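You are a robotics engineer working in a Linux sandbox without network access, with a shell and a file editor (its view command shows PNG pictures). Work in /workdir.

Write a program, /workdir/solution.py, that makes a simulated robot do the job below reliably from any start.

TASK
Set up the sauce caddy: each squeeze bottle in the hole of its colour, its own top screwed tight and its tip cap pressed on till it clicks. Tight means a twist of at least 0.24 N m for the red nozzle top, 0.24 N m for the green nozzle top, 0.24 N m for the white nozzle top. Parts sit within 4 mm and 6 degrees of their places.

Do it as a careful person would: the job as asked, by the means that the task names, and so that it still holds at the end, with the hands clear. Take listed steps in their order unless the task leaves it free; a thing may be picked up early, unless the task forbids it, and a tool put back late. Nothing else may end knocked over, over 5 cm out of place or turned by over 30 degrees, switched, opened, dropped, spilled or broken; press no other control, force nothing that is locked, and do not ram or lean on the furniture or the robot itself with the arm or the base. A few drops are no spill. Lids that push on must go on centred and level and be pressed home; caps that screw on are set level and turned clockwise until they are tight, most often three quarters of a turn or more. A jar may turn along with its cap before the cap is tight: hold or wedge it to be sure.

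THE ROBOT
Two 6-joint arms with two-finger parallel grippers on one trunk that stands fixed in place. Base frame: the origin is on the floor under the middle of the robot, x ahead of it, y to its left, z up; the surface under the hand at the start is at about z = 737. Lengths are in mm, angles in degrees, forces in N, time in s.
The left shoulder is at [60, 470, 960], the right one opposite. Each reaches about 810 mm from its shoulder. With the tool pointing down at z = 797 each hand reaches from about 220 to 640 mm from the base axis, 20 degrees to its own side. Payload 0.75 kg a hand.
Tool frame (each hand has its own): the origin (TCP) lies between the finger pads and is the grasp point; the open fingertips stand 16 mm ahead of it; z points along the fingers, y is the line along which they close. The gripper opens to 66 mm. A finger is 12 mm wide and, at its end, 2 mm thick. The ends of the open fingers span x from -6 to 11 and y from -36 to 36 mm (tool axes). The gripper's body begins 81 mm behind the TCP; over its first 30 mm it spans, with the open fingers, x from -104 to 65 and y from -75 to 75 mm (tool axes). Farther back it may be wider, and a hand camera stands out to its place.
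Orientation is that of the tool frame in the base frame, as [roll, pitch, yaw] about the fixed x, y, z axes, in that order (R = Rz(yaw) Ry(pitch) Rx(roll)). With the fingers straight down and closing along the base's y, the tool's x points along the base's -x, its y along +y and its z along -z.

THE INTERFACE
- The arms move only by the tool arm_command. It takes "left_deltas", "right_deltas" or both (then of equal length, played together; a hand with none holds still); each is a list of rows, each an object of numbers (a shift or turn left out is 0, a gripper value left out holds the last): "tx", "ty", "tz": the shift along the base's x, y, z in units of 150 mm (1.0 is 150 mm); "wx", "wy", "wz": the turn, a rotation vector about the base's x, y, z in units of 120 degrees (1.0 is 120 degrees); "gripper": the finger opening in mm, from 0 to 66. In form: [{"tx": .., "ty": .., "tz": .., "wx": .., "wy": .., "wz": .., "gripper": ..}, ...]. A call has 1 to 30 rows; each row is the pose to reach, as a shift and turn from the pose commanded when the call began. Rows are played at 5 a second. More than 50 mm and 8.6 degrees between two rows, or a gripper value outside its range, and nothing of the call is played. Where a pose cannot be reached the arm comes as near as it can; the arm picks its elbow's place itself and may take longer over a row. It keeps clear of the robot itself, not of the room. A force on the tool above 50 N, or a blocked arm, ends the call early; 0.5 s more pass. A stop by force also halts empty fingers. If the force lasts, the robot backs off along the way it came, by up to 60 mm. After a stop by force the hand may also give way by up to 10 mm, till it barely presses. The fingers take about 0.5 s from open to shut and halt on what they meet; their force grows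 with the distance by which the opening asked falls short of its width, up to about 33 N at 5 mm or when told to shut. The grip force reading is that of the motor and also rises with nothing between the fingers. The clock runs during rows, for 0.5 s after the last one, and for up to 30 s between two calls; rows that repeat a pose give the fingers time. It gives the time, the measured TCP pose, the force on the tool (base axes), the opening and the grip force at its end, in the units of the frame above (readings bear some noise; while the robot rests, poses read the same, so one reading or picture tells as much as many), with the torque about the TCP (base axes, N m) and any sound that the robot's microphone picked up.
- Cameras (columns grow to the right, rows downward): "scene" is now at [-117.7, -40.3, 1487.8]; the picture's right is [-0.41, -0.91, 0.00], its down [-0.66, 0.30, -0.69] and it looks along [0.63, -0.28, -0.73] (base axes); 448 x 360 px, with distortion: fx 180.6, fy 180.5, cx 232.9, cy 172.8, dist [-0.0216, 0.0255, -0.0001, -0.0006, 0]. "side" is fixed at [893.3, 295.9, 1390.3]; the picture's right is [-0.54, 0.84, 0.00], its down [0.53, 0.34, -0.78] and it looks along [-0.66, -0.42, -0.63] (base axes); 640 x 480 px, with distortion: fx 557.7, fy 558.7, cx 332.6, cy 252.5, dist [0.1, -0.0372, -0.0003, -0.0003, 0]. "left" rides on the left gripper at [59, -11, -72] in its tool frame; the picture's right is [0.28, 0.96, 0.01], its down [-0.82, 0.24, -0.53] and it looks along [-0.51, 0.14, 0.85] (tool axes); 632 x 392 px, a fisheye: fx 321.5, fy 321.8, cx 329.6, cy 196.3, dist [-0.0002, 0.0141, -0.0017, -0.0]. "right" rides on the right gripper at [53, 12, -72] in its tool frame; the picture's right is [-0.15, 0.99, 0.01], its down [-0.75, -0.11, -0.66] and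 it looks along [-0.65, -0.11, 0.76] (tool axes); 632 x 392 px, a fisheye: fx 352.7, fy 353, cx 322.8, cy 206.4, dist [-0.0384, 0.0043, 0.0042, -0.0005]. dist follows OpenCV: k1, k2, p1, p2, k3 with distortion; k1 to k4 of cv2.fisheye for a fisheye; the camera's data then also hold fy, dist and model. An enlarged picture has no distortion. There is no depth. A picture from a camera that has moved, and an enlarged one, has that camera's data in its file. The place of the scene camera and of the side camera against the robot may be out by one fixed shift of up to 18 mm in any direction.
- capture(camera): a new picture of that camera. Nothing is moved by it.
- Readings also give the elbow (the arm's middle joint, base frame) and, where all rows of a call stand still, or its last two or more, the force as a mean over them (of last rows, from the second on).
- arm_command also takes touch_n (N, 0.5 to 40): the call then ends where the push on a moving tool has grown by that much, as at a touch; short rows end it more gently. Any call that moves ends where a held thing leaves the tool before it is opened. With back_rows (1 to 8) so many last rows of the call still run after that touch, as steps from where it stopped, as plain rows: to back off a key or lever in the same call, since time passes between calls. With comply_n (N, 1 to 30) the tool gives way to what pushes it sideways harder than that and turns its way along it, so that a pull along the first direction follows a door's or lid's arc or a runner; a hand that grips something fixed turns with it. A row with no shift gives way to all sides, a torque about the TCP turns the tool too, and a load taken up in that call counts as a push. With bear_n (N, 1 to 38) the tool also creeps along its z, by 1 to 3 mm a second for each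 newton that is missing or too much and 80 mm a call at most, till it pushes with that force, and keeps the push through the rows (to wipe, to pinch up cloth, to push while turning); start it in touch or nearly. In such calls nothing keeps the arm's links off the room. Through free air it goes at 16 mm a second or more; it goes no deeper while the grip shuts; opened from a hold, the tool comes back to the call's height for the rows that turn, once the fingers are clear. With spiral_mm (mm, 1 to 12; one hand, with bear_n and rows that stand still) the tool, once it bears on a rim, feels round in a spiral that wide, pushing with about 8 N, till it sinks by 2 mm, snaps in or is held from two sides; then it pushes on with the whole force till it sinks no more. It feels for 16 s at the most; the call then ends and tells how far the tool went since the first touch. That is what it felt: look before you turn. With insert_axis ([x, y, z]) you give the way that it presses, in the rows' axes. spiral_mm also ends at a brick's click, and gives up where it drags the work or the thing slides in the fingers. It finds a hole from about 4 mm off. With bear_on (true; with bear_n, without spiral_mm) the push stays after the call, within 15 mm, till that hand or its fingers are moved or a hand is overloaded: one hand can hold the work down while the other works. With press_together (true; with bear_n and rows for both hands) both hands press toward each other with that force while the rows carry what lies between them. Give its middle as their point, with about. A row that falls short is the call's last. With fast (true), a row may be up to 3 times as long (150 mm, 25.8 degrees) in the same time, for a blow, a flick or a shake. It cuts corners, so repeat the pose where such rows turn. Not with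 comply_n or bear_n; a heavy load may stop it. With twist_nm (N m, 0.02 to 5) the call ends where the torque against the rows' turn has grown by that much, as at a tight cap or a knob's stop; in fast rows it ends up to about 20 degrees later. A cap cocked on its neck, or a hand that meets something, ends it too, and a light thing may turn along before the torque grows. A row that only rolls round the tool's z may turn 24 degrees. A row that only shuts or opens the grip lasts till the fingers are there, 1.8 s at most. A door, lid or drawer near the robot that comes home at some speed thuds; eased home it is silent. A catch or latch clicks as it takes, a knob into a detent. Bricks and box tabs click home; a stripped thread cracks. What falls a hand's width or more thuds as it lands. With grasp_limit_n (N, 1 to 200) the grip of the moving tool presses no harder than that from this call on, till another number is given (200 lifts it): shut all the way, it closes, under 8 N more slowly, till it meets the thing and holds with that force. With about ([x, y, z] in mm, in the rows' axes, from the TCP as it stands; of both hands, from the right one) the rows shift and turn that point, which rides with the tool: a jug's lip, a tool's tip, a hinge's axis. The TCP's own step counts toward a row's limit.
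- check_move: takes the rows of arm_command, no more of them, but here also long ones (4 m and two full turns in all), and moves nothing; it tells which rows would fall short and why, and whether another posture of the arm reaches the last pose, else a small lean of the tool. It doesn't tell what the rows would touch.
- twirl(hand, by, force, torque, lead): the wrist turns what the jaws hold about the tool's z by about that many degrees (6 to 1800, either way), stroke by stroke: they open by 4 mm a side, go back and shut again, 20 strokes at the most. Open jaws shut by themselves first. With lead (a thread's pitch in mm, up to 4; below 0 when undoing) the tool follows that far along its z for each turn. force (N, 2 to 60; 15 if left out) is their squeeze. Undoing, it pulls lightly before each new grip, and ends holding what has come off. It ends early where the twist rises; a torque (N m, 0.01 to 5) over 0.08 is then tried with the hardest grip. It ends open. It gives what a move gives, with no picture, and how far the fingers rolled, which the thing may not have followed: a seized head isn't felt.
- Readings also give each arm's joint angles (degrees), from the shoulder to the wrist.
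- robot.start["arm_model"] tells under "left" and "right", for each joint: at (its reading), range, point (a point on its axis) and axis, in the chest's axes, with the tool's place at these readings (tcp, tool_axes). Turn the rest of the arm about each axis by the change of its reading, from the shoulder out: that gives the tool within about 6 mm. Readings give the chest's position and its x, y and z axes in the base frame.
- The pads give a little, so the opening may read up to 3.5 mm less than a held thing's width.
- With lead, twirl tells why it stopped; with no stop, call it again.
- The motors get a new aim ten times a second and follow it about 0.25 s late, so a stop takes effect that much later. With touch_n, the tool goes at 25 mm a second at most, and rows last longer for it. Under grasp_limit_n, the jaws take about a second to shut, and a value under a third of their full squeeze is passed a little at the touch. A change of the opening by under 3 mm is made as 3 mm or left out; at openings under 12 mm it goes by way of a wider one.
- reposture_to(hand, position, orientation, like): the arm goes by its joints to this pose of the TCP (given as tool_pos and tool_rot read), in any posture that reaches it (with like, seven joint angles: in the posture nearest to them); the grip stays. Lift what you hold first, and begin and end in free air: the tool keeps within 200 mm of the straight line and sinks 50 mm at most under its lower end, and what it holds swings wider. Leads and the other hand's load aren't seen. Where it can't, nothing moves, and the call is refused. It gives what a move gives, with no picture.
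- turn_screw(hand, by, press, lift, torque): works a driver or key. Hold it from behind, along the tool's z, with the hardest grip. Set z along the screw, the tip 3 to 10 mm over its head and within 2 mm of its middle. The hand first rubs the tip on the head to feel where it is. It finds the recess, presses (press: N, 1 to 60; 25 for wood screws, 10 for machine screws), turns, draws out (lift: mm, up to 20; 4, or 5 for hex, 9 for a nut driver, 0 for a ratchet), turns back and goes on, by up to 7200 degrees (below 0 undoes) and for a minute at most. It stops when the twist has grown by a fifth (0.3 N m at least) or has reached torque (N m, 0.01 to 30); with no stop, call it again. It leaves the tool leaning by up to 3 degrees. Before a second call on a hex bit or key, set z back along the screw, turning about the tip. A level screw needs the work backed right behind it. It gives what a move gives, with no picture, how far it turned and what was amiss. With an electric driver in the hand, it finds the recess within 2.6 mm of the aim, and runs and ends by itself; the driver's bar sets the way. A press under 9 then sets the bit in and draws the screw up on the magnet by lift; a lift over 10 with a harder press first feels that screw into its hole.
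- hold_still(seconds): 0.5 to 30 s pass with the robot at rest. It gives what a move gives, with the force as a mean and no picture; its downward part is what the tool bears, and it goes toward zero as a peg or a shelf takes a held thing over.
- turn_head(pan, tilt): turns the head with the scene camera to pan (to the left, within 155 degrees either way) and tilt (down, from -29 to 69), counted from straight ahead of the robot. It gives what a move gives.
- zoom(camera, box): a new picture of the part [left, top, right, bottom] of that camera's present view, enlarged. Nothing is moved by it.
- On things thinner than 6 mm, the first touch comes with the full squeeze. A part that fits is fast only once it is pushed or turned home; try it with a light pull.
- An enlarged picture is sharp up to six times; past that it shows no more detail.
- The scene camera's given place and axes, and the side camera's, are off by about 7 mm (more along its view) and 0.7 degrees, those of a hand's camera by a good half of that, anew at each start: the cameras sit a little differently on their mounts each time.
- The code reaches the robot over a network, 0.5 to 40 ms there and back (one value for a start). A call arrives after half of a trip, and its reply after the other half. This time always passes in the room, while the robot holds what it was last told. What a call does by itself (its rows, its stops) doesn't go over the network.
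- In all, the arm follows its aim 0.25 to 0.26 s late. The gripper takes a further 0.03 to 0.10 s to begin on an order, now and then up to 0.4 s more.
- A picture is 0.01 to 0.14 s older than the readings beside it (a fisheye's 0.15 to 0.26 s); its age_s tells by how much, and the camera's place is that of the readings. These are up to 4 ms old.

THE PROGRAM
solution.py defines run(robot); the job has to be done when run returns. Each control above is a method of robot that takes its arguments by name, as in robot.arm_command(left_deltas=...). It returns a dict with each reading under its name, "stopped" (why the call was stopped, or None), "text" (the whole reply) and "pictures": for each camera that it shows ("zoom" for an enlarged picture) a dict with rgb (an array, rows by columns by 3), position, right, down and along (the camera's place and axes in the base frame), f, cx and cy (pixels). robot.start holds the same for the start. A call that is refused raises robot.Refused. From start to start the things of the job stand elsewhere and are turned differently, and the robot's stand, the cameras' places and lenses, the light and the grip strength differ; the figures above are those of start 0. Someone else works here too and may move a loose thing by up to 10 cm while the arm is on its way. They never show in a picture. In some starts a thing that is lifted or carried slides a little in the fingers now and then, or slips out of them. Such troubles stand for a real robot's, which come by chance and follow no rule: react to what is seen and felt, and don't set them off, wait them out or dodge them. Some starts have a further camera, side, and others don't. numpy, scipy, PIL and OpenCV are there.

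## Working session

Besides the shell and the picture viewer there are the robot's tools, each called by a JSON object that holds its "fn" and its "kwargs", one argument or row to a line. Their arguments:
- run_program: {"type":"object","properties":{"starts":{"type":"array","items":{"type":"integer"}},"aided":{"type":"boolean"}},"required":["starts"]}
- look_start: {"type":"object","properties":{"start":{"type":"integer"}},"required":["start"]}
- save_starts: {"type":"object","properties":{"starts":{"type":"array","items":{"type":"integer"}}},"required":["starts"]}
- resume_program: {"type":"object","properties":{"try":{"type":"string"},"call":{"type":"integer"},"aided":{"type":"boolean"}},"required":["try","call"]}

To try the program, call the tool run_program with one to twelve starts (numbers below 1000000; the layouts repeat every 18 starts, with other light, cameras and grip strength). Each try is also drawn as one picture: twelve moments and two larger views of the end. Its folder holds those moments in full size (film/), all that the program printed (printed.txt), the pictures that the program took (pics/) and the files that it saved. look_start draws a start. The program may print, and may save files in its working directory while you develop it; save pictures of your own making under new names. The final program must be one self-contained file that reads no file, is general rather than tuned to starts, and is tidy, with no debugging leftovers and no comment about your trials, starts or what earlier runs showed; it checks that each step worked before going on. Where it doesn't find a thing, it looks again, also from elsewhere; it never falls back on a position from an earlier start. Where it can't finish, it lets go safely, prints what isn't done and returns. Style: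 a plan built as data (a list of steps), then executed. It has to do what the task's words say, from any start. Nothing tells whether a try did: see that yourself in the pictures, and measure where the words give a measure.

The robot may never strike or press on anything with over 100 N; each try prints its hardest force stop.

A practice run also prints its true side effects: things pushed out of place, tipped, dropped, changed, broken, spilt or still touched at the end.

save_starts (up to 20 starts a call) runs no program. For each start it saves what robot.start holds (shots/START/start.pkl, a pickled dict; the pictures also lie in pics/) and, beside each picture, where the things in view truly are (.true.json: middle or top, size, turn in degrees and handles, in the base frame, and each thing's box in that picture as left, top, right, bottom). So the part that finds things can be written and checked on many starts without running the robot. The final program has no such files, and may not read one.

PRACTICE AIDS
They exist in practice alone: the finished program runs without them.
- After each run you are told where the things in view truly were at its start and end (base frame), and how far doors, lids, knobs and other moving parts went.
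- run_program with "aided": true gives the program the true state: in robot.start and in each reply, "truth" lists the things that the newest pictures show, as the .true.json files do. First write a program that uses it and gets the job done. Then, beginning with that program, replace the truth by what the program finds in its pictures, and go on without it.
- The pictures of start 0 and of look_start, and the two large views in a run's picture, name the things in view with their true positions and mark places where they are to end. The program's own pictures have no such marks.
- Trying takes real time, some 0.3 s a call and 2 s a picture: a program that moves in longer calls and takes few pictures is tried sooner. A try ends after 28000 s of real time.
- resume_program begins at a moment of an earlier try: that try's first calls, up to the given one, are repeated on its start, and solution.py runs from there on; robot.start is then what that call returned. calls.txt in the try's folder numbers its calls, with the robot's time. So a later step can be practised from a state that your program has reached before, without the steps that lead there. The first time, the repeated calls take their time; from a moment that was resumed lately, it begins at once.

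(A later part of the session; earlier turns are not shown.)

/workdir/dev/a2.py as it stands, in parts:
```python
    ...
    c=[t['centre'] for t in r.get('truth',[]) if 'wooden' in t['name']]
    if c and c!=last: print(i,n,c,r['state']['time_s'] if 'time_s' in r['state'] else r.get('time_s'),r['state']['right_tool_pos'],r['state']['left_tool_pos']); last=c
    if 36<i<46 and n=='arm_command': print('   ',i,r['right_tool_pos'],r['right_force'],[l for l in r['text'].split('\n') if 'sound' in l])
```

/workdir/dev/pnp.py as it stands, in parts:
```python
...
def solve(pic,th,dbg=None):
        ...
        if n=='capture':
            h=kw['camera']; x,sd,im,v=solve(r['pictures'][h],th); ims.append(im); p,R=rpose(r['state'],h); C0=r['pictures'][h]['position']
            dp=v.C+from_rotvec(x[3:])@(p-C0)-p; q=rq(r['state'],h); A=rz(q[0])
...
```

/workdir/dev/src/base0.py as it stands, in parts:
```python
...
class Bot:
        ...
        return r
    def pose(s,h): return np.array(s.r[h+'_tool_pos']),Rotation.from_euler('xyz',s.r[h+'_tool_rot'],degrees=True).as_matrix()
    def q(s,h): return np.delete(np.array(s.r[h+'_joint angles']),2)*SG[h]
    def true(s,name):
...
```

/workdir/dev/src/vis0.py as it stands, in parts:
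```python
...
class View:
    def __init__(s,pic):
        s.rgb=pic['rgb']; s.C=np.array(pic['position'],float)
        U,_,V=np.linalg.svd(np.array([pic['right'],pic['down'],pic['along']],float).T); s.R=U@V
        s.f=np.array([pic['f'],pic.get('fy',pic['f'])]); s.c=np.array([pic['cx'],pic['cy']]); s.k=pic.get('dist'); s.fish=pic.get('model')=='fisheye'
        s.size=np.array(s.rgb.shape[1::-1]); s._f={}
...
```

View /workdir/dev/m.png

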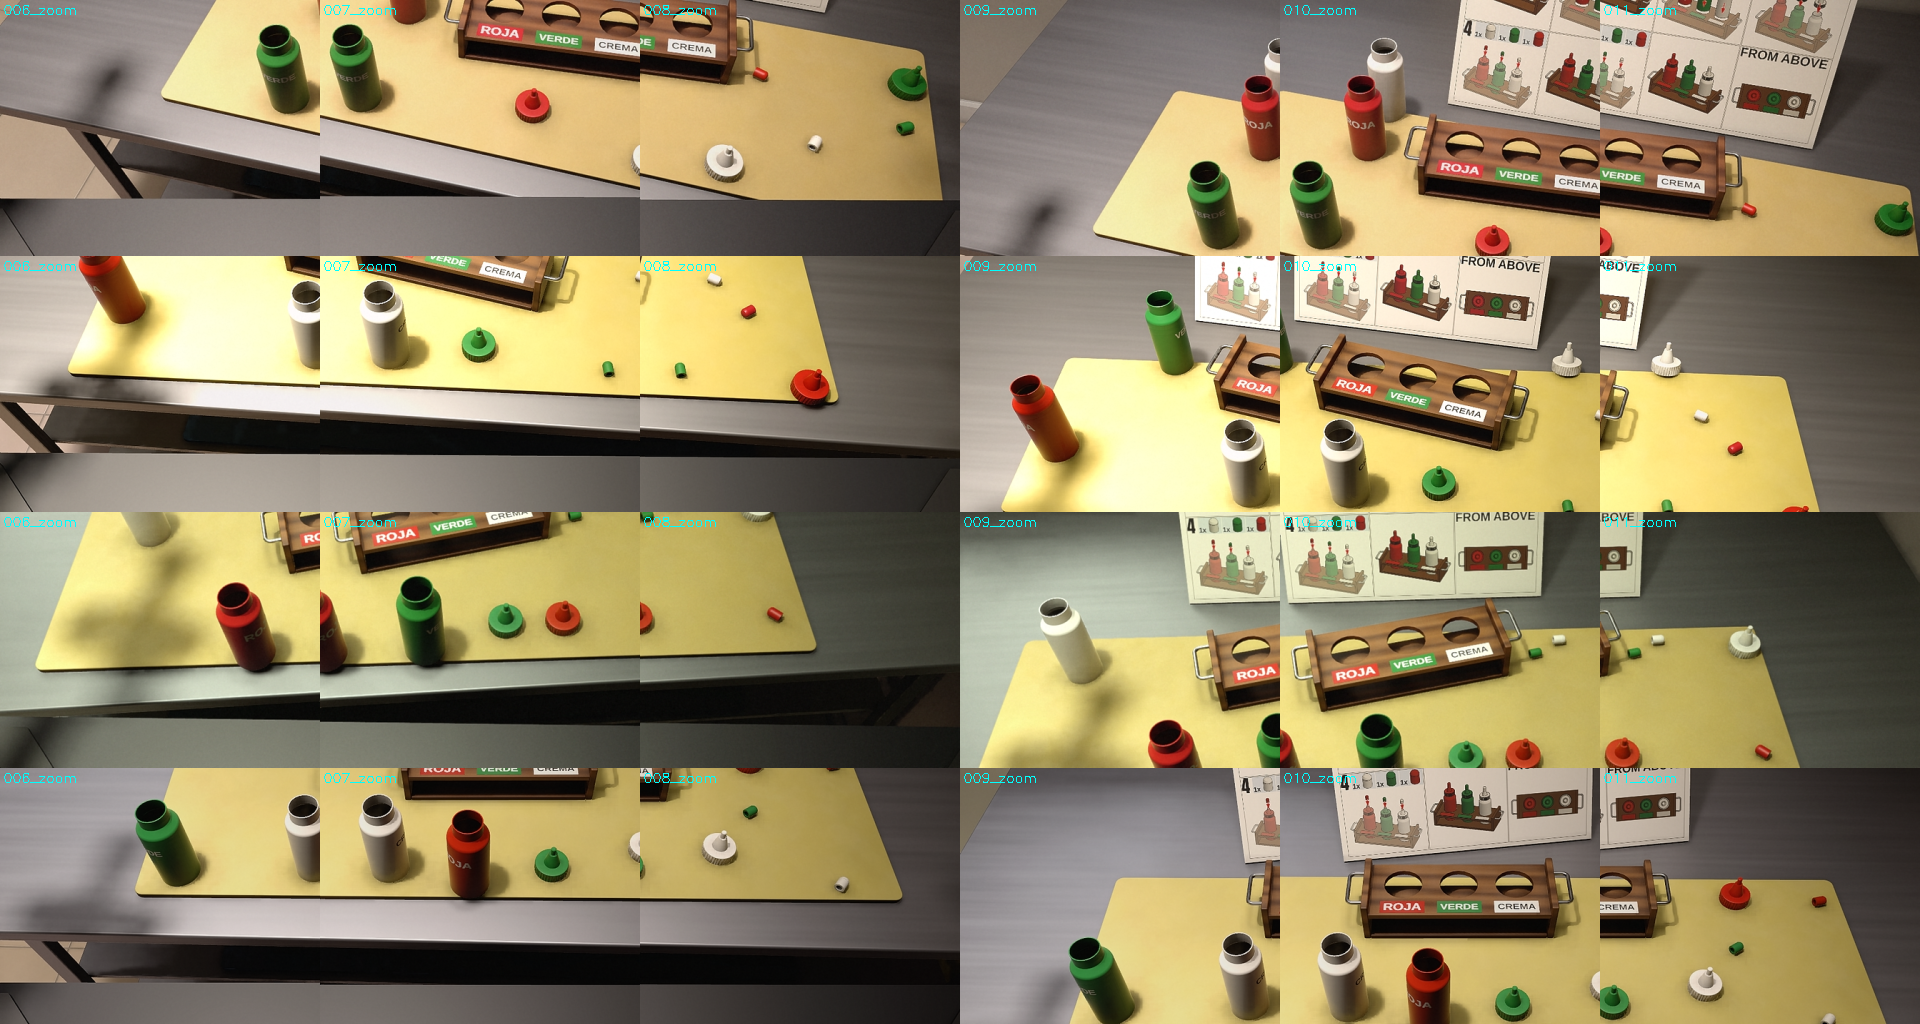

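View /workdir/dev/m2.png

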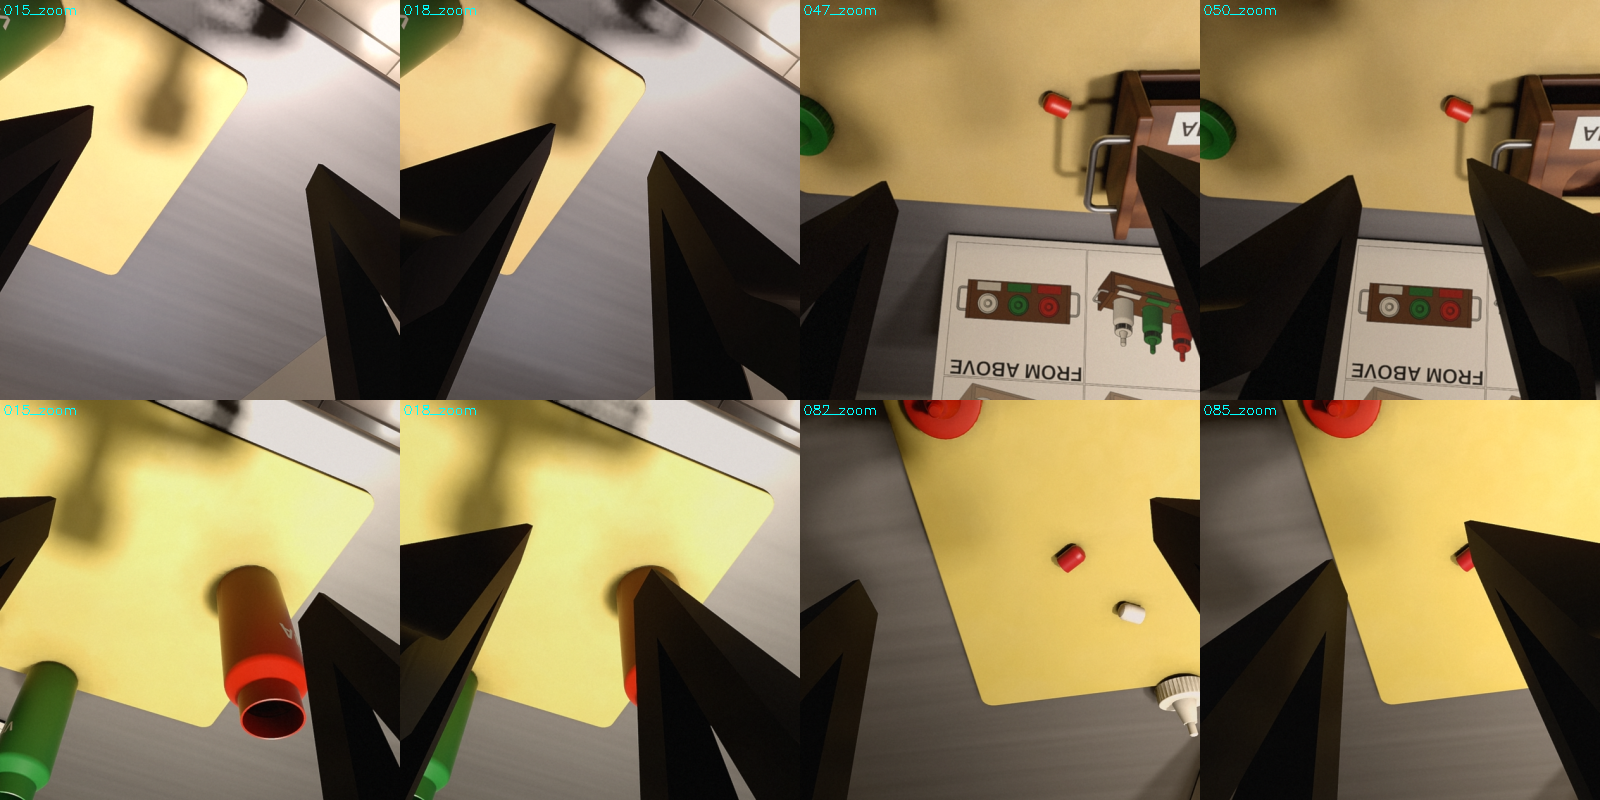

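```bash
cd /workdir; cat > dev/src/10_geom.py <<'E'
import math
from collections import namedtuple
from itertools import product

import cv2
import numpy as np
from scipy.optimize import least_squares
from scipy.spatial.transform import Rotation


# ---------------------------------------------------------------- geometry (mm, degrees)

X, Y, Z = np.eye(3)


def norm(v):
    return float(np.linalg.norm(v))


def unit(v):
    v = np.asarray(v, float)
    return v / (np.linalg.norm(v, axis=-1, keepdims=True) + 1e-12)


def wrap(angle):
    return (angle + 180.0) % 360.0 - 180.0


def heading(v):
    return math.degrees(math.atan2(v[1], v[0]))


def angle(a, b):
    return math.degrees(math.acos(np.clip(unit(a) @ unit(b), -1, 1)))


def turn(vector):
    """Rotation matrix of a rotation vector."""
    return cv2.Rodrigues(np.radians(np.asarray(vector, float)))[0]


def turn_vector(R):
    return np.degrees(Rotation.from_matrix(R).as_rotvec())


def swing(a, b):
    """The least rotation that takes direction a to direction b."""
    return turn(unit(np.cross(a, b) + 1e-9 * np.cross(a, [1, 2, 3])) * angle(a, b))


def ry(deg):
    c, s = math.cos(math.radians(deg)), math.sin(math.radians(deg))
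    return np.array([[c, 0, s], [0, 1, 0], [-s, 0, c]])


def rz(deg):
    c, s = math.cos(math.radians(deg)), math.sin(math.radians(deg))
    return np.array([[c, -s, 0], [s, c, 0], [0, 0, 1]])


class Pose:
    """A place p and axes R; `a @ b` chains poses and `a(points)` maps points."""

    def __init__(self, p=(0, 0, 0), R=np.eye(3)):
        self.p, self.R = np.array(p, float), np.array(R, float)

    def __matmul__(self, other):
        return Pose(self(other.p), self.R @ other.R)

    def __call__(self, points):
        return np.asarray(points, float) @ self.R.T + self.p

    def __add__(self, shift):
        return Pose(self.p + shift, self.R)

    @property
    def inv(self):
        return Pose(-self.p @ self.R, self.R.T)

    @property
    def axis(self):
        return self.R[:, 2]

    def turned(self, R, about):
        return Pose(about + R @ (self.p - about), R @ self.R)

    def toward(self, other, share):
        return Pose(self.p + share * (other.p - self.p), turn(share * turn_vector(other.R @ self.R.T)) @ self.R)

    def gap(self, other):
        """Shift and rotation vector that lead to the other pose."""
        return np.r_[other.p - self.p, turn_vector(other.R @ self.R.T)]


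def pointing(azimuth, tilt, roll=0.0):
    """Tool axes with the fingers `tilt` off straight down toward `azimuth`, rolled about themselves."""
    return rz(azimuth) @ ry(180 - tilt) @ rz(roll)

E
cat > dev/src/20_shapes.py <<'E'

# ---------------------------------------------------------------- shapes of the parts

Contour = namedtuple("Contour", "points tangents inward")


class Lathe:
    """A turned part: its profile as (radius, height, samples on the side above) and its sharp rings."""

    def __init__(self, profile, rings):
        self.r, self.h, counts = np.array(profile, float).T
        self.radius, self.height = self.r.max(), self.h.max()
        self.middle = np.array([0, 0, self.height / 2])
        self.size = math.hypot(2 * self.radius, self.height)
        self.rings = np.vstack([np.c_[np.full((n, 2), (r, h)), (np.arange(n) + 0.5) * 2 * np.pi / n]
                                for r, h, n in rings])
        sides = []
        for i, n in enumerate(counts[:-1].astype(int)):
            dr, dh = self.r[i + 1] - self.r[i], self.h[i + 1] - self.h[i]
            sides += [(self.r[i] + t * dr, self.h[i] + t * dh, dr / dh, side)
                      for t in (np.arange(n) + 0.5) / max(n, 1) for side in (1, -1)]
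        self.sides = np.array(sides)

    def contour(self, pose, eye):
        """The outline and the sharp rings as far as they can be seen from `eye`."""
        local = pose.inv(eye)
        facing = Pose(pose.p, pose.R @ rz(heading(local)))
        r, h, slope, side = self.sides.T
        cosine = (r + slope * (local[2] - h)) / (math.hypot(*local[:2]) + 1e-6)
        phi = np.r_[self.rings[:, 2], side * np.arccos(np.clip(cosine, -1, 1))]
        r, h, n = np.r_[self.rings[:, 0], r], np.r_[self.rings[:, 1], h], len(self.rings)
        c, s = np.cos(phi), np.sin(phi)
        points = facing(np.c_[r * c, r * s, h])
        tangents = np.r_[np.c_[-s, c, 0 * c][:n], unit(np.c_[slope * c[n:], slope * s[n:], np.ones(len(slope))])]
        inward = np.c_[-c, -s, 0.1 * np.sign(self.height / 2 - h)]
        seen = np.r_[np.ones(n, bool), np.abs(cosine) < 1] & ~self.hides(pose, eye, points, self.size)
        return Contour(points[seen], (tangents @ facing.R.T)[seen], (inward @ facing.R.T)[seen])

    def hides(self, pose, eye, points, within=None, margin=-0.12):
        """Which points lie behind this part."""
        points, eye = pose.inv(points), pose.inv(eye)
        way = unit(eye - points)
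        if within:
            steps = np.linspace(0.08, 1, 24)[None] ** 2 * within
        else:
            steps = ((self.middle - points) * way).sum(1)[:, None] + np.linspace(-0.5, 0.5, 32) * self.size
        at = points[:, None] + way[:, None] * steps[..., None]
        wall = np.interp(at[..., 2], self.h, self.r + margin, left=0, right=0)
        return ((np.hypot(at[..., 0], at[..., 1]) < wall) & (steps > 0)).any(1)


class Caddy:
    """The caddy: x runs along its holes, z = 0 is its underside."""
    PLATE, FLOOR, HOLE_RADIUS = 50.0, 6.0, 28.1
    HOLES = np.array([[x, 10.0, 0] for x in (-82, 0, 82)]) + [0, 0, PLATE]
    LABELS = HOLES + [0, -47.5, 0]
    BOXES = [((-140, -52, 0), (-131, 52, 66)), ((131, -52, 0), (140, 52, 66)), ((-131, -52, 44), (131, 52, PLATE))]
    middle, size, radius = np.array([0, 0, PLATE]), 120.0, 52.0

    def __init__(self):
        phi = np.linspace(0, 2 * np.pi, 36, endpoint=False)
        ring = np.c_[np.cos(phi), np.sin(phi), 0 * phi]
        lines = [((-125, y, self.PLATE), (125, y, self.PLATE)) for y in (-52, 52)]
        lines += [((x, -48, 65.5), (x, 48, 65.5)) for x in (-139.6, 139.6)]
        for label, side in product(self.LABELS, (1, -1)):
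            lines += [(label + [-29, 11.5 * side, 0], label + [29, 11.5 * side, 0]),
                      (label + [32 * side, -8, 0], label + [32 * side, 8, 0])]
        parts = [(hole + self.HOLE_RADIUS * ring, np.cross(Z, ring)) for hole in self.HOLES]
        for a, b in lines:
            points = np.linspace(a, b, int(norm(np.subtract(b, a)) / 7) + 2)
            parts.append((points, np.tile(unit(np.subtract(b, a)), (len(points), 1))))
        self.points, self.tangents = (np.vstack(column) for column in zip(*parts))

    def contour(self, pose, eye):
        points, tangents = pose(self.points), self.tangents @ pose.R.T
        seen = ~self.hides(pose, eye, points)
        return Contour(points[seen], tangents[seen], np.cross(pose.axis, tangents[seen]))

    def hides(self, pose, eye, points, margin=0.0):
        points = pose.inv(points)
        way = unit(pose.inv(eye) - points) + 1e-9
        hidden = np.zeros(len(points), bool)
        for low, high in self.BOXES:
            a, b = (np.subtract(low, margin - 0.7) - points) / way, (np.add(high, margin - 0.7) - points) / way
            hidden |= np.maximum(np.minimum(a, b).max(1), 0) < np.maximum(a, b).min(1)
        return hidden


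BOTTLE = Lathe([(27, 0, 30), (27, 106.5, 5), (19, 116, 7), (19, 132, 0)],
               [(27, 0, 40), (27, 106.5, 24), (19, 116, 30), (19, 132, 60), (17.7, 132.01, 30)])
TOP = Lathe([(23, 0, 7), (23, 15, 0), (22.6, 15.6, 0), (10.8, 15.61, 12), (5.8, 35.6, 0), (3.45, 35.61, 7),
             (3.45, 45.8, 0), (2.6, 47, 0)],
            [(23, 0, 40), (22.6, 15.6, 80), (10.8, 15.61, 36), (5.8, 35.6, 20), (3.45, 45.8, 14)])
CAP = Lathe([(7, 0, 14), (7, 13.6, 3), (6.6, 16, 4), (4.5, 18.2, 0), (0, 19, 0)],
            [(7, 0, 40), (3.7, -0.01, 16), (7, 13.6, 10), (4.5, 18.2, 20)])
CADDY = Caddy()

E
cat > dev/src/30_view.py <<'E'

# ---------------------------------------------------------------- pictures and the fitting of shapes to them

Fit = namedtuple("Fit", "pose score info count")


def soft(x):
    return 0.5 + 0.5 * np.tanh(x)


class View:
    """One picture with its lens and the pose of its camera."""

    def __init__(self, picture, pose=None):
        self.rgb = picture["rgb"]
        self.pose = pose or self.stated_pose(picture)
        self.focal = np.array([picture["f"], picture.get("fy", picture["f"])])
        self.centre = np.array([picture["cx"], picture["cy"]])
        self.dist, self.fisheye = picture.get("dist"), picture.get("model") == "fisheye"
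        self.size = np.array(self.rgb.shape[1::-1])
        self.blocked = np.zeros(self.rgb.shape[:2], np.uint8)
        self.cache = {}

    @staticmethod
    def stated_pose(picture):
        u, _, v = np.linalg.svd(np.array([picture["right"], picture["down"], picture["along"]], float).T)
        return Pose(picture["position"], u @ v)

    @property
    def eye(self):
        return self.pose.p

    def stretch(self, square):
        if self.dist is None:
            return 1.0
        return np.polyval(np.r_[1, self.dist[:4 if self.fisheye else 2]][::-1], np.minimum(square, 4))

    def project(self, points):
        q = (np.asarray(points, float) - self.eye) @ self.pose.R
        if self.fisheye:
            across = np.hypot(q[..., :1], q[..., 1:2]) + 1e-9
            flat = q[..., :2] * np.arctan2(across, q[..., 2:]) / across
        else:
            flat = q[..., :2] / np.maximum(q[..., 2:], 1.0)
        return self.centre + self.focal * flat * self.stretch((flat * flat).sum(-1, keepdims=True))

    def ray(self, pixels):
        flat = (np.asarray(pixels, float) - self.centre) / self.focal
        seen = off = np.linalg.norm(flat, axis=-1, keepdims=True) + 1e-9
        for _ in range(6):
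            off = seen / self.stretch(off * off)
        off = off if self.fisheye else np.arctan(off)
        return np.concatenate([flat / seen * np.sin(off), np.cos(off)], -1) @ self.pose.R.T

    def on_plane(self, pixels, height):
        ray = self.ray(pixels)
        return self.eye + ray * (height - self.eye[2]) / np.minimum(ray[..., 2:], -1e-3)

    def scale(self, point):
        """Pixels to the millimetre at a point."""
        return norm(self.project(point + np.eye(3)) - self.project(point)) / math.sqrt(2)

    def shows(self, pixels, border=3):
        inside = ((pixels >= border) & (pixels < self.size - border)).all(-1)
        col, row = np.clip(pixels, 0, self.size - 1).astype(int).T
        return inside & (self.blocked[row, col] == 0)

    def tones(self, blur):
        """Log brightness and stressed log colour, in which edges are sought."""
        if blur not in self.cache:
            log = np.log(cv2.GaussianBlur(self.rgb.astype(np.float32), (0, 0), blur) + 14)
            mean = log.mean(2, keepdims=True)
            self.cache[blur] = np.dstack([mean, 1.6 * (log - mean)])
        return self.cache[blur]

    def colour(self, name):
        """How far each pixel has the named colour, from 0 to 1."""
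        if name not in self.cache:
            r, g, b = np.log(cv2.GaussianBlur(self.rgb.astype(np.float32), (0, 0), 1.0) + 6).transpose(2, 0, 1)
            self.cache[name] = {
                "red": lambda: soft((r - g - 0.35 - 0.45 * np.clip(g - b, 0, 1)) / 0.12),
                "green": lambda: soft((g - r - 0.22) / 0.1) * soft((g - b - 0.12) / 0.08),
                "white": lambda: soft((0.45 - (r + g) / 2 + b) / 0.12) * soft((0.33 - abs(r - g)) / 0.08)
                * soft((g - 3.9) / 0.3),
                None: lambda: np.ones_like(r)}[name]()
        return self.cache[name]

    def edge_maps(self, shrink, colour):
        """For 16 directions of the normal: how clear an edge with the colour on its inner side is."""
        if (shrink, colour) not in self.cache:
            size = tuple(self.size // shrink)
            small = [cv2.resize(image[:size[1] * shrink, :size[0] * shrink], size, interpolation=cv2.INTER_AREA)
                     for image in (self.tones(max(0.8, 0.5 * shrink)), self.colour(colour), self.blocked)]
            gx, gy = (cv2.Sobel(small[0], cv2.CV_32F, *order) / 8 for order in ((1, 0), (0, 1)))
            xx, xy, yy = (gx * gx).sum(2), (gx * gy).sum(2), (gy * gy).sum(2)
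            maps = []
            for phi in np.arange(16) * np.pi / 8:
                c, s = math.cos(phi), math.sin(phi)
                along = np.sqrt(np.maximum(c * c * xx + 2 * c * s * xy + s * s * yy, 0) + 1e-12)
                clear = along / (along + 0.035) * (along * along / (xx + yy + 1e-9)) ** 2
                inner = cv2.warpAffine(small[1], np.float32([[1, 0, -1.5 * c], [0, 1, -1.5 * s]]), size)
                maps.append(np.where(small[2] > 0, 0.2, clear * (0.25 + 0.75 * inner)).astype(np.float32))
            self.cache[shrink, colour] = np.array(maps)
        return self.cache[shrink, colour]

    def trace(self, contour, covers=()):
        """The contour's uncovered points with their pixels and inward normals."""
        points, tangents, inward = contour
        free = np.ones(len(points), bool)
        for shape, pose in covers:
            free &= ~shape.hides(pose, self.eye, points, margin=0.8)
        points, tangents, inward = points[free], tangents[free], inward[free]
        pixels = self.project(points)
        normals = unit(self.project(points + 0.2 * tangents) - pixels)[:, ::-1] * [1, -1]
        flip = ((self.project(points + inward) - pixels) * normals).sum(1) < 0
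        return points, pixels, np.where(flip[:, None], -normals, normals)

    def nearest_edges(self, pixels, normals, reach, blur, colour):
        """For each pixel, how far along its normal the likeliest edge lies, and how clear that is."""
        steps = np.arange(-reach - 2, reach + 3, dtype=float)
        line = pixels[:, None] + steps[:, None] * normals[:, None]

        def sample(image, shift):
            at = (line + shift[:, None]).astype(np.float32)
            return cv2.remap(image, at[..., 0], at[..., 1], cv2.INTER_LINEAR, borderMode=cv2.BORDER_REPLICATE)

        tones = sum(sample(self.tones(blur), k * blur * normals[:, ::-1] * [1, -1]) for k in (-2, 0, 2))
        slope = np.linalg.norm(tones[:, 2:] - tones[:, :-2], axis=2) * blur / 6
        inner = sample(self.colour(colour), (1.5 + blur) * normals)[:, 2:-2]
        left, mid, right = slope[:, :-2], slope[:, 1:-1], slope[:, 2:]
        clear = ((mid >= left) & (mid > right)) * mid / (mid + 0.03) * (0.3 + 0.7 * inner)
        best = np.arange(len(pixels)), (clear * np.exp(-1.5 * (steps[2:-2] / reach) ** 2)).argmax(1)
        bend = np.minimum(left[best] - 2 * mid[best] + right[best], -1e-9)
        return steps[2:-2][best[1]] + np.clip(0.5 * (left[best] - right[best]) / bend, -0.5, 0.5), clear[best]


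def match(view, shape, colour, guesses, spread, covers=(), keep=3):
    """Slides each guessed pose's contour over the picture; gives the best poses and the step in pixels."""
    scale = view.scale(guesses[0](shape.middle))
    shrink = int(np.clip(round(scale * shape.size / 70), 1, 8))
    reach = int(min(spread * scale / shrink, 150)) + 2
    pad = 2 * reach
    maps = np.pad(view.edge_maps(shrink, colour), ((0, 0), (pad, pad), (pad, pad)), constant_values=0.15)
    rows, cols = np.mgrid[-reach:reach + 1, -reach:reach + 1]
    near = (1 - 0.15 * (rows ** 2 + cols ** 2) / reach ** 2).astype(np.float32)
    found = []
    for pose in guesses:
        _, pixels, normals = view.trace(shape.contour(pose, view.eye), covers)
        corner = np.round((pixels + 0.5) / shrink - 0.5).astype(int) + pad - reach
        inside = ((corner >= 0) & (corner + pad < maps.shape[:0:-1])).all(1)
        bins = np.round(np.arctan2(normals[:, 1], normals[:, 0]) * 8 / np.pi).astype(int) % 16
        total = np.full(near.shape, 0.15 * (~inside).sum(), np.float32)
        for k, (col, row) in zip(bins[inside], corner[inside]):
            total += maps[k, row:row + pad + 1, col:col + pad + 1]
        total *= near / max(len(pixels), 20)
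        middle = pose(shape.middle)
        for _ in range(2):
            row, col = np.unravel_index(total.argmax(), total.shape)
            ray = view.ray(view.project(middle) + shrink * np.array([col - reach, row - reach]))
            found.append((total[row, col], pose + (view.eye + ray * norm(middle - view.eye) - middle)))
            total[max(row - 3, 0):row + 4, max(col - 3, 0):col + 4] = 0
    return [pose for _, pose in sorted(found, key=lambda item: -item[0])[:keep]], shrink


def refine(view, shape, colour, pose, prior, firmness, coarse=2, covers=()):
    """Pulls a shape's contour onto the picture's edges; `firmness` (6 x 6) ties it to the `prior` pose."""
    stages = [(2 * coarse + 3, max(1.0, 0.6 * coarse))] * 2 + [(coarse + 3, max(1.0, 0.4 * coarse))] * 2
    for reach, blur in stages + [(3, 1.0)] * 3:
        points, pixels, normals = view.trace(shape.contour(pose, view.eye), covers)
        shown = view.shows(pixels)
        if shown.sum() < 15:
            return Fit(pose, 0.0, np.zeros((6, 6)), 0)
        points, pixels, normals = points[shown], pixels[shown], normals[shown]
        miss, clear = view.nearest_edges(pixels, normals, reach, blur, colour)
        middle = pose(shape.middle)
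        pull = np.stack([((view.project(points + 0.1 * e) - pixels) * normals).sum(1) for e in np.eye(3)], 1) / 0.1
        slope = np.c_[pull, np.cross(points - middle, pull) * math.pi / 180]
        back = Pose(middle, pose.R).gap(Pose(prior(shape.middle), prior.R))
        step, noise = np.zeros(6), max(0.7, reach / 4)
        for _ in range(5):
            weight = clear / (1 + ((miss - slope @ step) / noise) ** 2) / noise ** 2 * min(1, 25 / len(miss))
            info = slope.T @ (slope * weight[:, None])
            step = np.linalg.solve(info + firmness, slope.T @ (weight * miss) + firmness @ back)
        pose = pose.turned(turn(step[3:]), middle) + step[:3]
    score = float(np.mean(clear * np.exp(-0.5 * ((miss - slope @ step) / max(0.9, 0.35 * coarse)) ** 2)))
    return Fit(pose, score, info, len(miss))


def locate(view, shape, colour, guess, spread, tilt=3.0, depth=None, turns=(np.eye(3),), covers=()):
    """The best fit of a shape within about `spread` (sideways) and `depth` (along the view) of a guess."""
    depth = spread if depth is None else depth
    middle = guess(shape.middle)
    sight, distance = unit(middle - view.eye), norm(middle - view.eye)
    layers = int(min(depth / (0.045 * distance) + 0.5, 4))
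    guesses = [guess.turned(R, middle) + sight * depth * k / max(layers, 1)
               for k in sorted(range(-layers, layers + 1), key=abs) for R in turns]
    starts, shrink = match(view, shape, colour, guesses, spread, covers, keep=3 + (len(turns) > 1) * 2)
    firmness = np.zeros((6, 6))
    firmness[:3, :3] = np.eye(3) / spread ** 2 + np.outer(sight, sight) * (4 / depth ** 2 - 1 / spread ** 2)
    firmness[3:, 3:] = np.diag(1 / np.broadcast_to(tilt, 3) ** 2)
    fits = [refine(view, shape, colour, start, Pose(middle - start.R @ shape.middle, start.R), firmness, shrink, covers)
            for start in starts]
    return max(fits, key=lambda fit: fit.score * min(1, fit.count / 40))

E
cat > dev/util.py <<'E'
import pickle,sys,glob,time,os
for _f in sorted(glob.glob('/workdir/dev/src/[1-8][0-9]_*.py')): exec(compile(open(_f).read(),_f,'exec'))
np.set_printoptions(precision=2,suppress=True,linewidth=200)
def load(run,start='*',pics=True):
    d=glob.glob(f'/workdir/runs/{int(run):03d}_start{start}')[0]; out=[]
    with open(d+'/log.pkl','rb') as f:
        while True:
            try: n,kw,r=pickle.load(f)
            except EOFError: break
            if pics:
                for p in r.get('pictures',{}).values(): p['rgb']=cv2.imdecode(p['rgb'],1)[...,::-1].copy()
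            out.append((n,kw,r))
    return out
SG={'left':np.array([-1,1,1,-1,1,-1.]),'right':np.ones(6)}
def rpose(st,h): return Pose(st[h+'_tool_pos'],Rotation.from_euler('xyz',st[h+'_tool_rot'],degrees=True).as_matrix())
def rq(st,h): return np.delete(np.array(st[h+'_joint angles']),2)*SG[h]
def tpose(truth,name):
    t=next(t for t in truth if t['name']==name); c=np.array(t['centre'])
    return Pose(c-[0,0,t['size'][2]/2],rz(t['yaw']))
def draw(v,shape,pose,im=None,col=(0,255,255),covers=(),r=8):
    im=np.ascontiguousarray(v.rgb[...,::-1]) if im is None else im
    px=v.trace(shape.contour(pose,v.eye),covers)[1]
    for u in px[v.shows(px)]: cv2.circle(im,(int(round(u[0]*8)),int(round(u[1]*8))),r,col,-1,cv2.LINE_AA,3)
    return im
def label(im,s,y=16): cv2.putText(im,s,(4,y),0,.55,(0,0,0),3); cv2.putText(im,s,(4,y),0,.55,(255,255,0),1); return im
def sheet(ims,cols,w,out='/workdir/dev/m.png'):
    ims=[cv2.resize(a,(w,int(a.shape[0]*w/a.shape[1])),interpolation=cv2.INTER_AREA) for a in ims]; rows=[]
    for i in range(0,len(ims),cols):
        r=ims[i:i+cols]; c=np.zeros((max(a.shape[0] for a in r),w*cols,3),np.uint8)
        for j,a in enumerate(r): c[:a.shape[0],j*w:j*w+w]=a
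        rows.append(c)
    cv2.imwrite(out,np.vstack(rows))
E
cat > dev/fing.py <<'E'
# dark-pixel frequency back-projected: finger outline in the tool frame, from start pictures
exec(open('/workdir/dev/util.py').read())
ims=[]
for s in (2,9):
    st=pickle.load(open(f'shots/{s}/start.pkl','rb'))
    for h in('left','right'):
        v=View(st['pictures'][h]); T=rpose(st,h); im=np.ascontiguousarray((255*(v.rgb[...,::-1]/255)**.5).astype(np.uint8))
        for sg in(1,-1):
            P=np.array([[6,33,16],[6,35,16],[-6,33,16],[-6,35,16],[-8,33,-70],[22,33,-70],[22,58,-40],[18,48,-18],[22,62,-81],[-8,62,-81]])*[1,sg,1]
            hull=cv2.convexHull(v.project(T(np.array([a+(b-a)*t for a in P for b in P for t in(0,.25,.5)]))).astype(np.int32)); cv2.polylines(im,[hull],True,(0,255,255))
            for u in v.project(T(P)): cv2.circle(im,tuple(u.astype(int)),2,(0,0,255),-1)
        ims.append(im)
sheet(ims,2,800)
E
python3 dev/fing.py
```

```text
(no output)
```

View /workdir/dev/m.png

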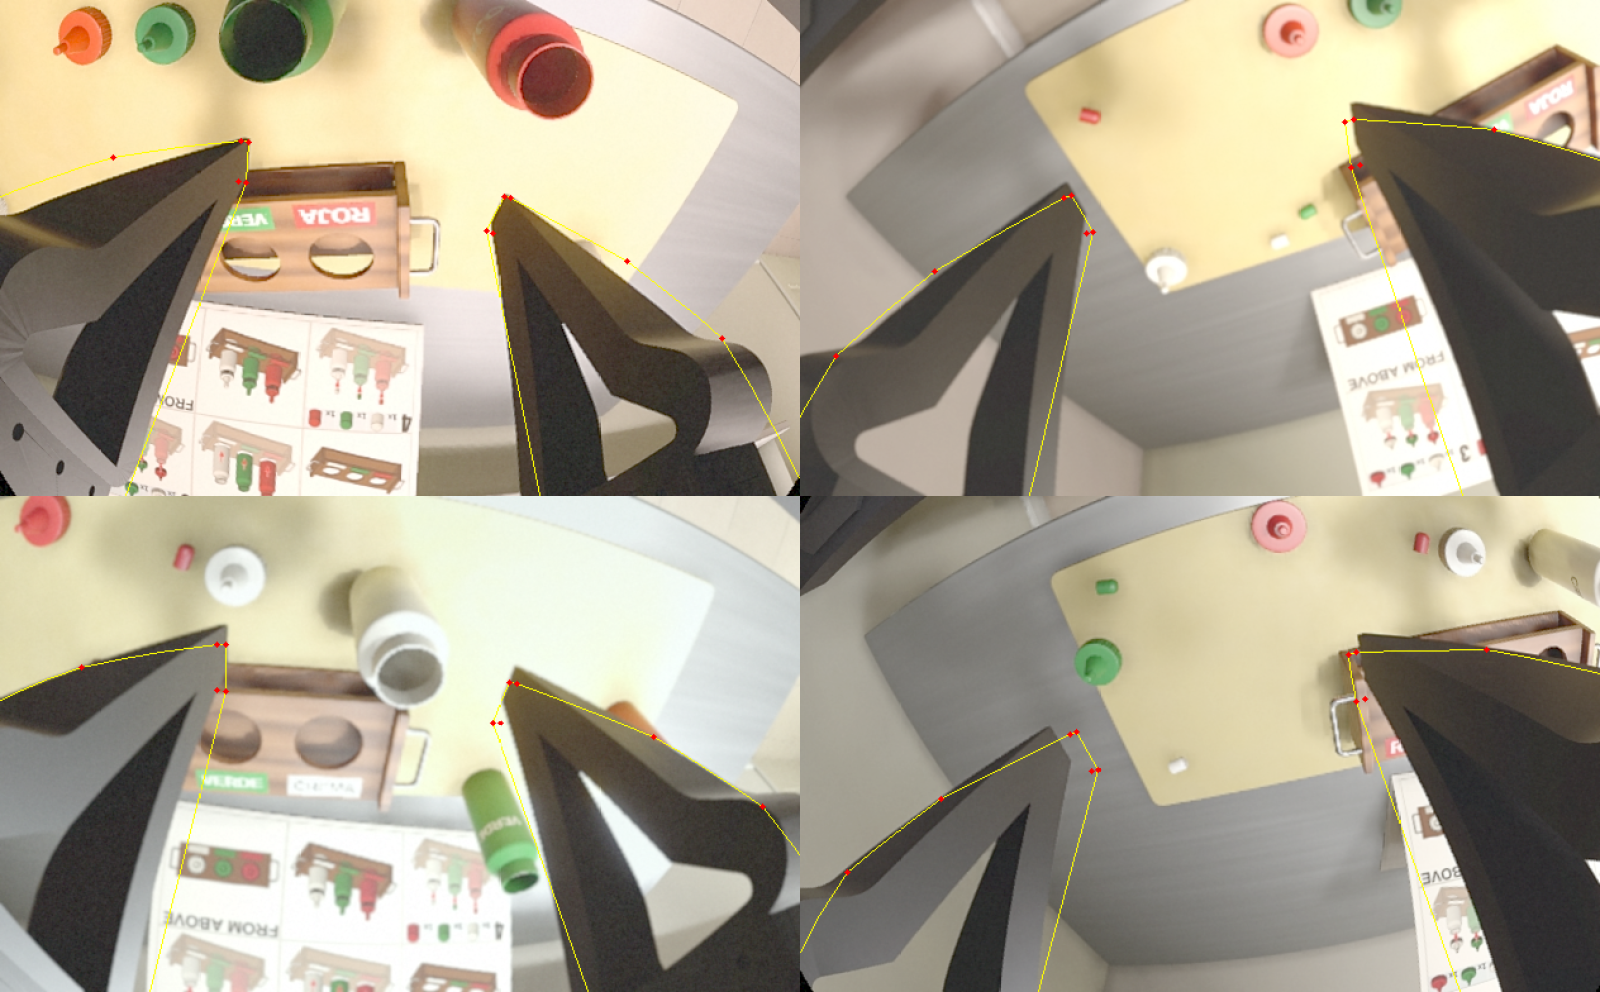

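```bash
cd /workdir; cat > dev/fing2.py <<'E'
exec(open('/workdir/dev/util.py').read())
from scipy.sparse import lil_matrix
items=[]; cams={}
for s in range(18):
    st=pickle.load(open(f'shots/{s}/start.pkl','rb'))
    for h in('left','right'):
        v=View(st['pictures'][h]); v.pose=rpose(st,h).inv@v.pose; items.append((v,st[h+'_grip_width'],cams.setdefault((s,h),len(cams))))
for s in range(4):
    for n,kw,r in load(5,s):
        if n=='zoom' and kw['camera']!='scene':
            h=kw['camera']; v=View(r['pictures']['zoom']); v.pose=rpose(r['state'],h).inv@v.pose; items.append((v,r['state'][h+'_grip_width'],cams[s,h]))
def lines(g,w):
    a,t,x1,x2,x3,a3,x4,y4,a2=g; out=[]
    for sg in(1,-1):
        for A,B,n,inw in[([x1,a,16],[x2,a2,16],6,[0,1,-1]),([x2,a2,16],[x3,a3,-35],20,[1,1,0]),([x1,a+t,16],[x4,y4,-12],16,[-1,-1,0])]:
            A,B=[(np.array(p)+[0,w/2,0])*[1,sg,1] for p in(A,B)]; P=A+np.outer((np.arange(n)+.7)/(n+.4),B-A); out.append((P,np.tile(unit(B-A),(n,1)),np.tile(np.array(inw)*[1,sg,1],(n,1))))
    return Contour(*[np.vstack(c) for c in zip(*out)])
class F:
    middle=np.zeros(3); size=50
    def __init__(s,g,w): s.c=lines(g,w)
    def contour(s,pose,eye): return Contour(pose(s.c.points),s.c.tangents@pose.R.T,s.c.inward@pose.R.T)
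def dark(v):
    v.cache['dark']=soft((np.log(70)-np.log(cv2.GaussianBlur(v.rgb.max(2).astype(np.float32),(0,0),1)+3))/.3).astype(np.float32)
g0=np.array([.5,2,6,-6,-6,1,14,15,.5]); g=g0.copy(); x=np.zeros((len(cams),6))
for v,w,c in items:
    dark(v); f=locate(v,F(g,w),'dark',Pose(),9,tilt=.3,depth=8); x[c]=Pose().gap(f.pose)
def P_(y,v): return Pose(y[:3],turn(y[3:]))
for reach in(14,9,6,4,3,3):
    obs=[]
    for v,w,c in items:
        P,px,n=v.trace(F(g,w).contour(P_(x[c],v),v.eye)); m,cl=v.nearest_edges(px,n,reach,1.2,'dark'); obs.append((px+m[:,None]*n,n,cl*v.shows(px)))
    def res(y):
        gg=y[:9]; xx=y[9:].reshape(-1,6); out=[(gg-g0)/[2,1,.3,.3,3,2,5,5,2]]; Ls={w:lines(gg,w).points for w in set(i[1] for i in items)}
        for (v,w,c),(t,n,wt) in zip(items,obs): out.append(wt*((v.project(P_(xx[c],v)(Ls[w]))-t)*n).sum(1))
        for k in xx: out.append(np.r_[(P_(k,0)([52,0,-69])-[52,0,-69])/3,k[3:]/.3]*.5)
        return np.concatenate(out)
    y=np.r_[g,x.ravel()]; S=lil_matrix((len(res(y)),len(y))); S[:,:9]=1; o=9
    for v,w,c in items: S[o:o+84,9+6*c:15+6*c]=1; o+=84
    for c in range(len(x)): S[o:o+6,9+6*c:15+6*c]=1; o+=6
    r=least_squares(res,y,loss='soft_l1',f_scale=1,jac_sparsity=S,max_nfev=25,x_scale='jac'); g=r.x[:9]; x=r.x[9:].reshape(-1,6); print(g,np.median(abs(r.fun)))
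print('mean',x.mean(0),'sd',x.std(0)); print(x[:8])
sheet([draw(v,F(g,w),P_(x[c],v)) for v,w,c in items[36:44]],4,480)
E
time python3 dev/fing2.py
```

```text
[ -0.24   3.13   5.92  -5.26 -13.14   2.65  12.52  12.85   0.48] 0.5288185562020321
[ -0.15   2.3    5.92  -4.1  -19.33   4.36  11.84  13.93   0.1 ] 0.3048773283985529
[  0.01   2.04   5.94  -3.59 -21.4    4.93  11.71  14.15  -0.02] 0.2125881980887732
[  0.03   2.05   5.93  -3.55 -21.58   4.99  11.72  14.15  -0.02] 0.1913009338678214
[  0.01   2.1    5.93  -3.5  -21.66   5.01  11.73  14.15  -0.04] 0.1815223833274577
[  0.01   2.13   5.93  -3.47 -21.69   5.01  11.76  14.09  -0.05] 0.17737838502659342
mean [ 3.18 -0.15 -1.82  0.05  0.01  0.01] sd [3.93 2.29 4.15 0.35 0.25 0.5 ]
[[ 1.62 -2.03  2.98 -0.18 -0.26 -0.44]
 [-2.13  2.24 -1.56 -1.13 -0.45  0.25]
 [ 0.58 -1.9  -0.63  0.18  0.06  0.47]
 [ 3.23  2.15 -2.34  0.02 -0.35 -0.1 ]
 [ 0.8   0.34  0.37  0.17 -0.05  0.09]
 [ 4.18  1.66 -0.67  0.23 -0.01  0.16]
 [-2.79 -1.12  3.22 -0.5  -0.22 -0.61]
 [11.96  2.05 -7.18 -0.38  0.12 -0.04]]
real	0m11.238s
user	0m9.816s
sys	0m1.534s
```

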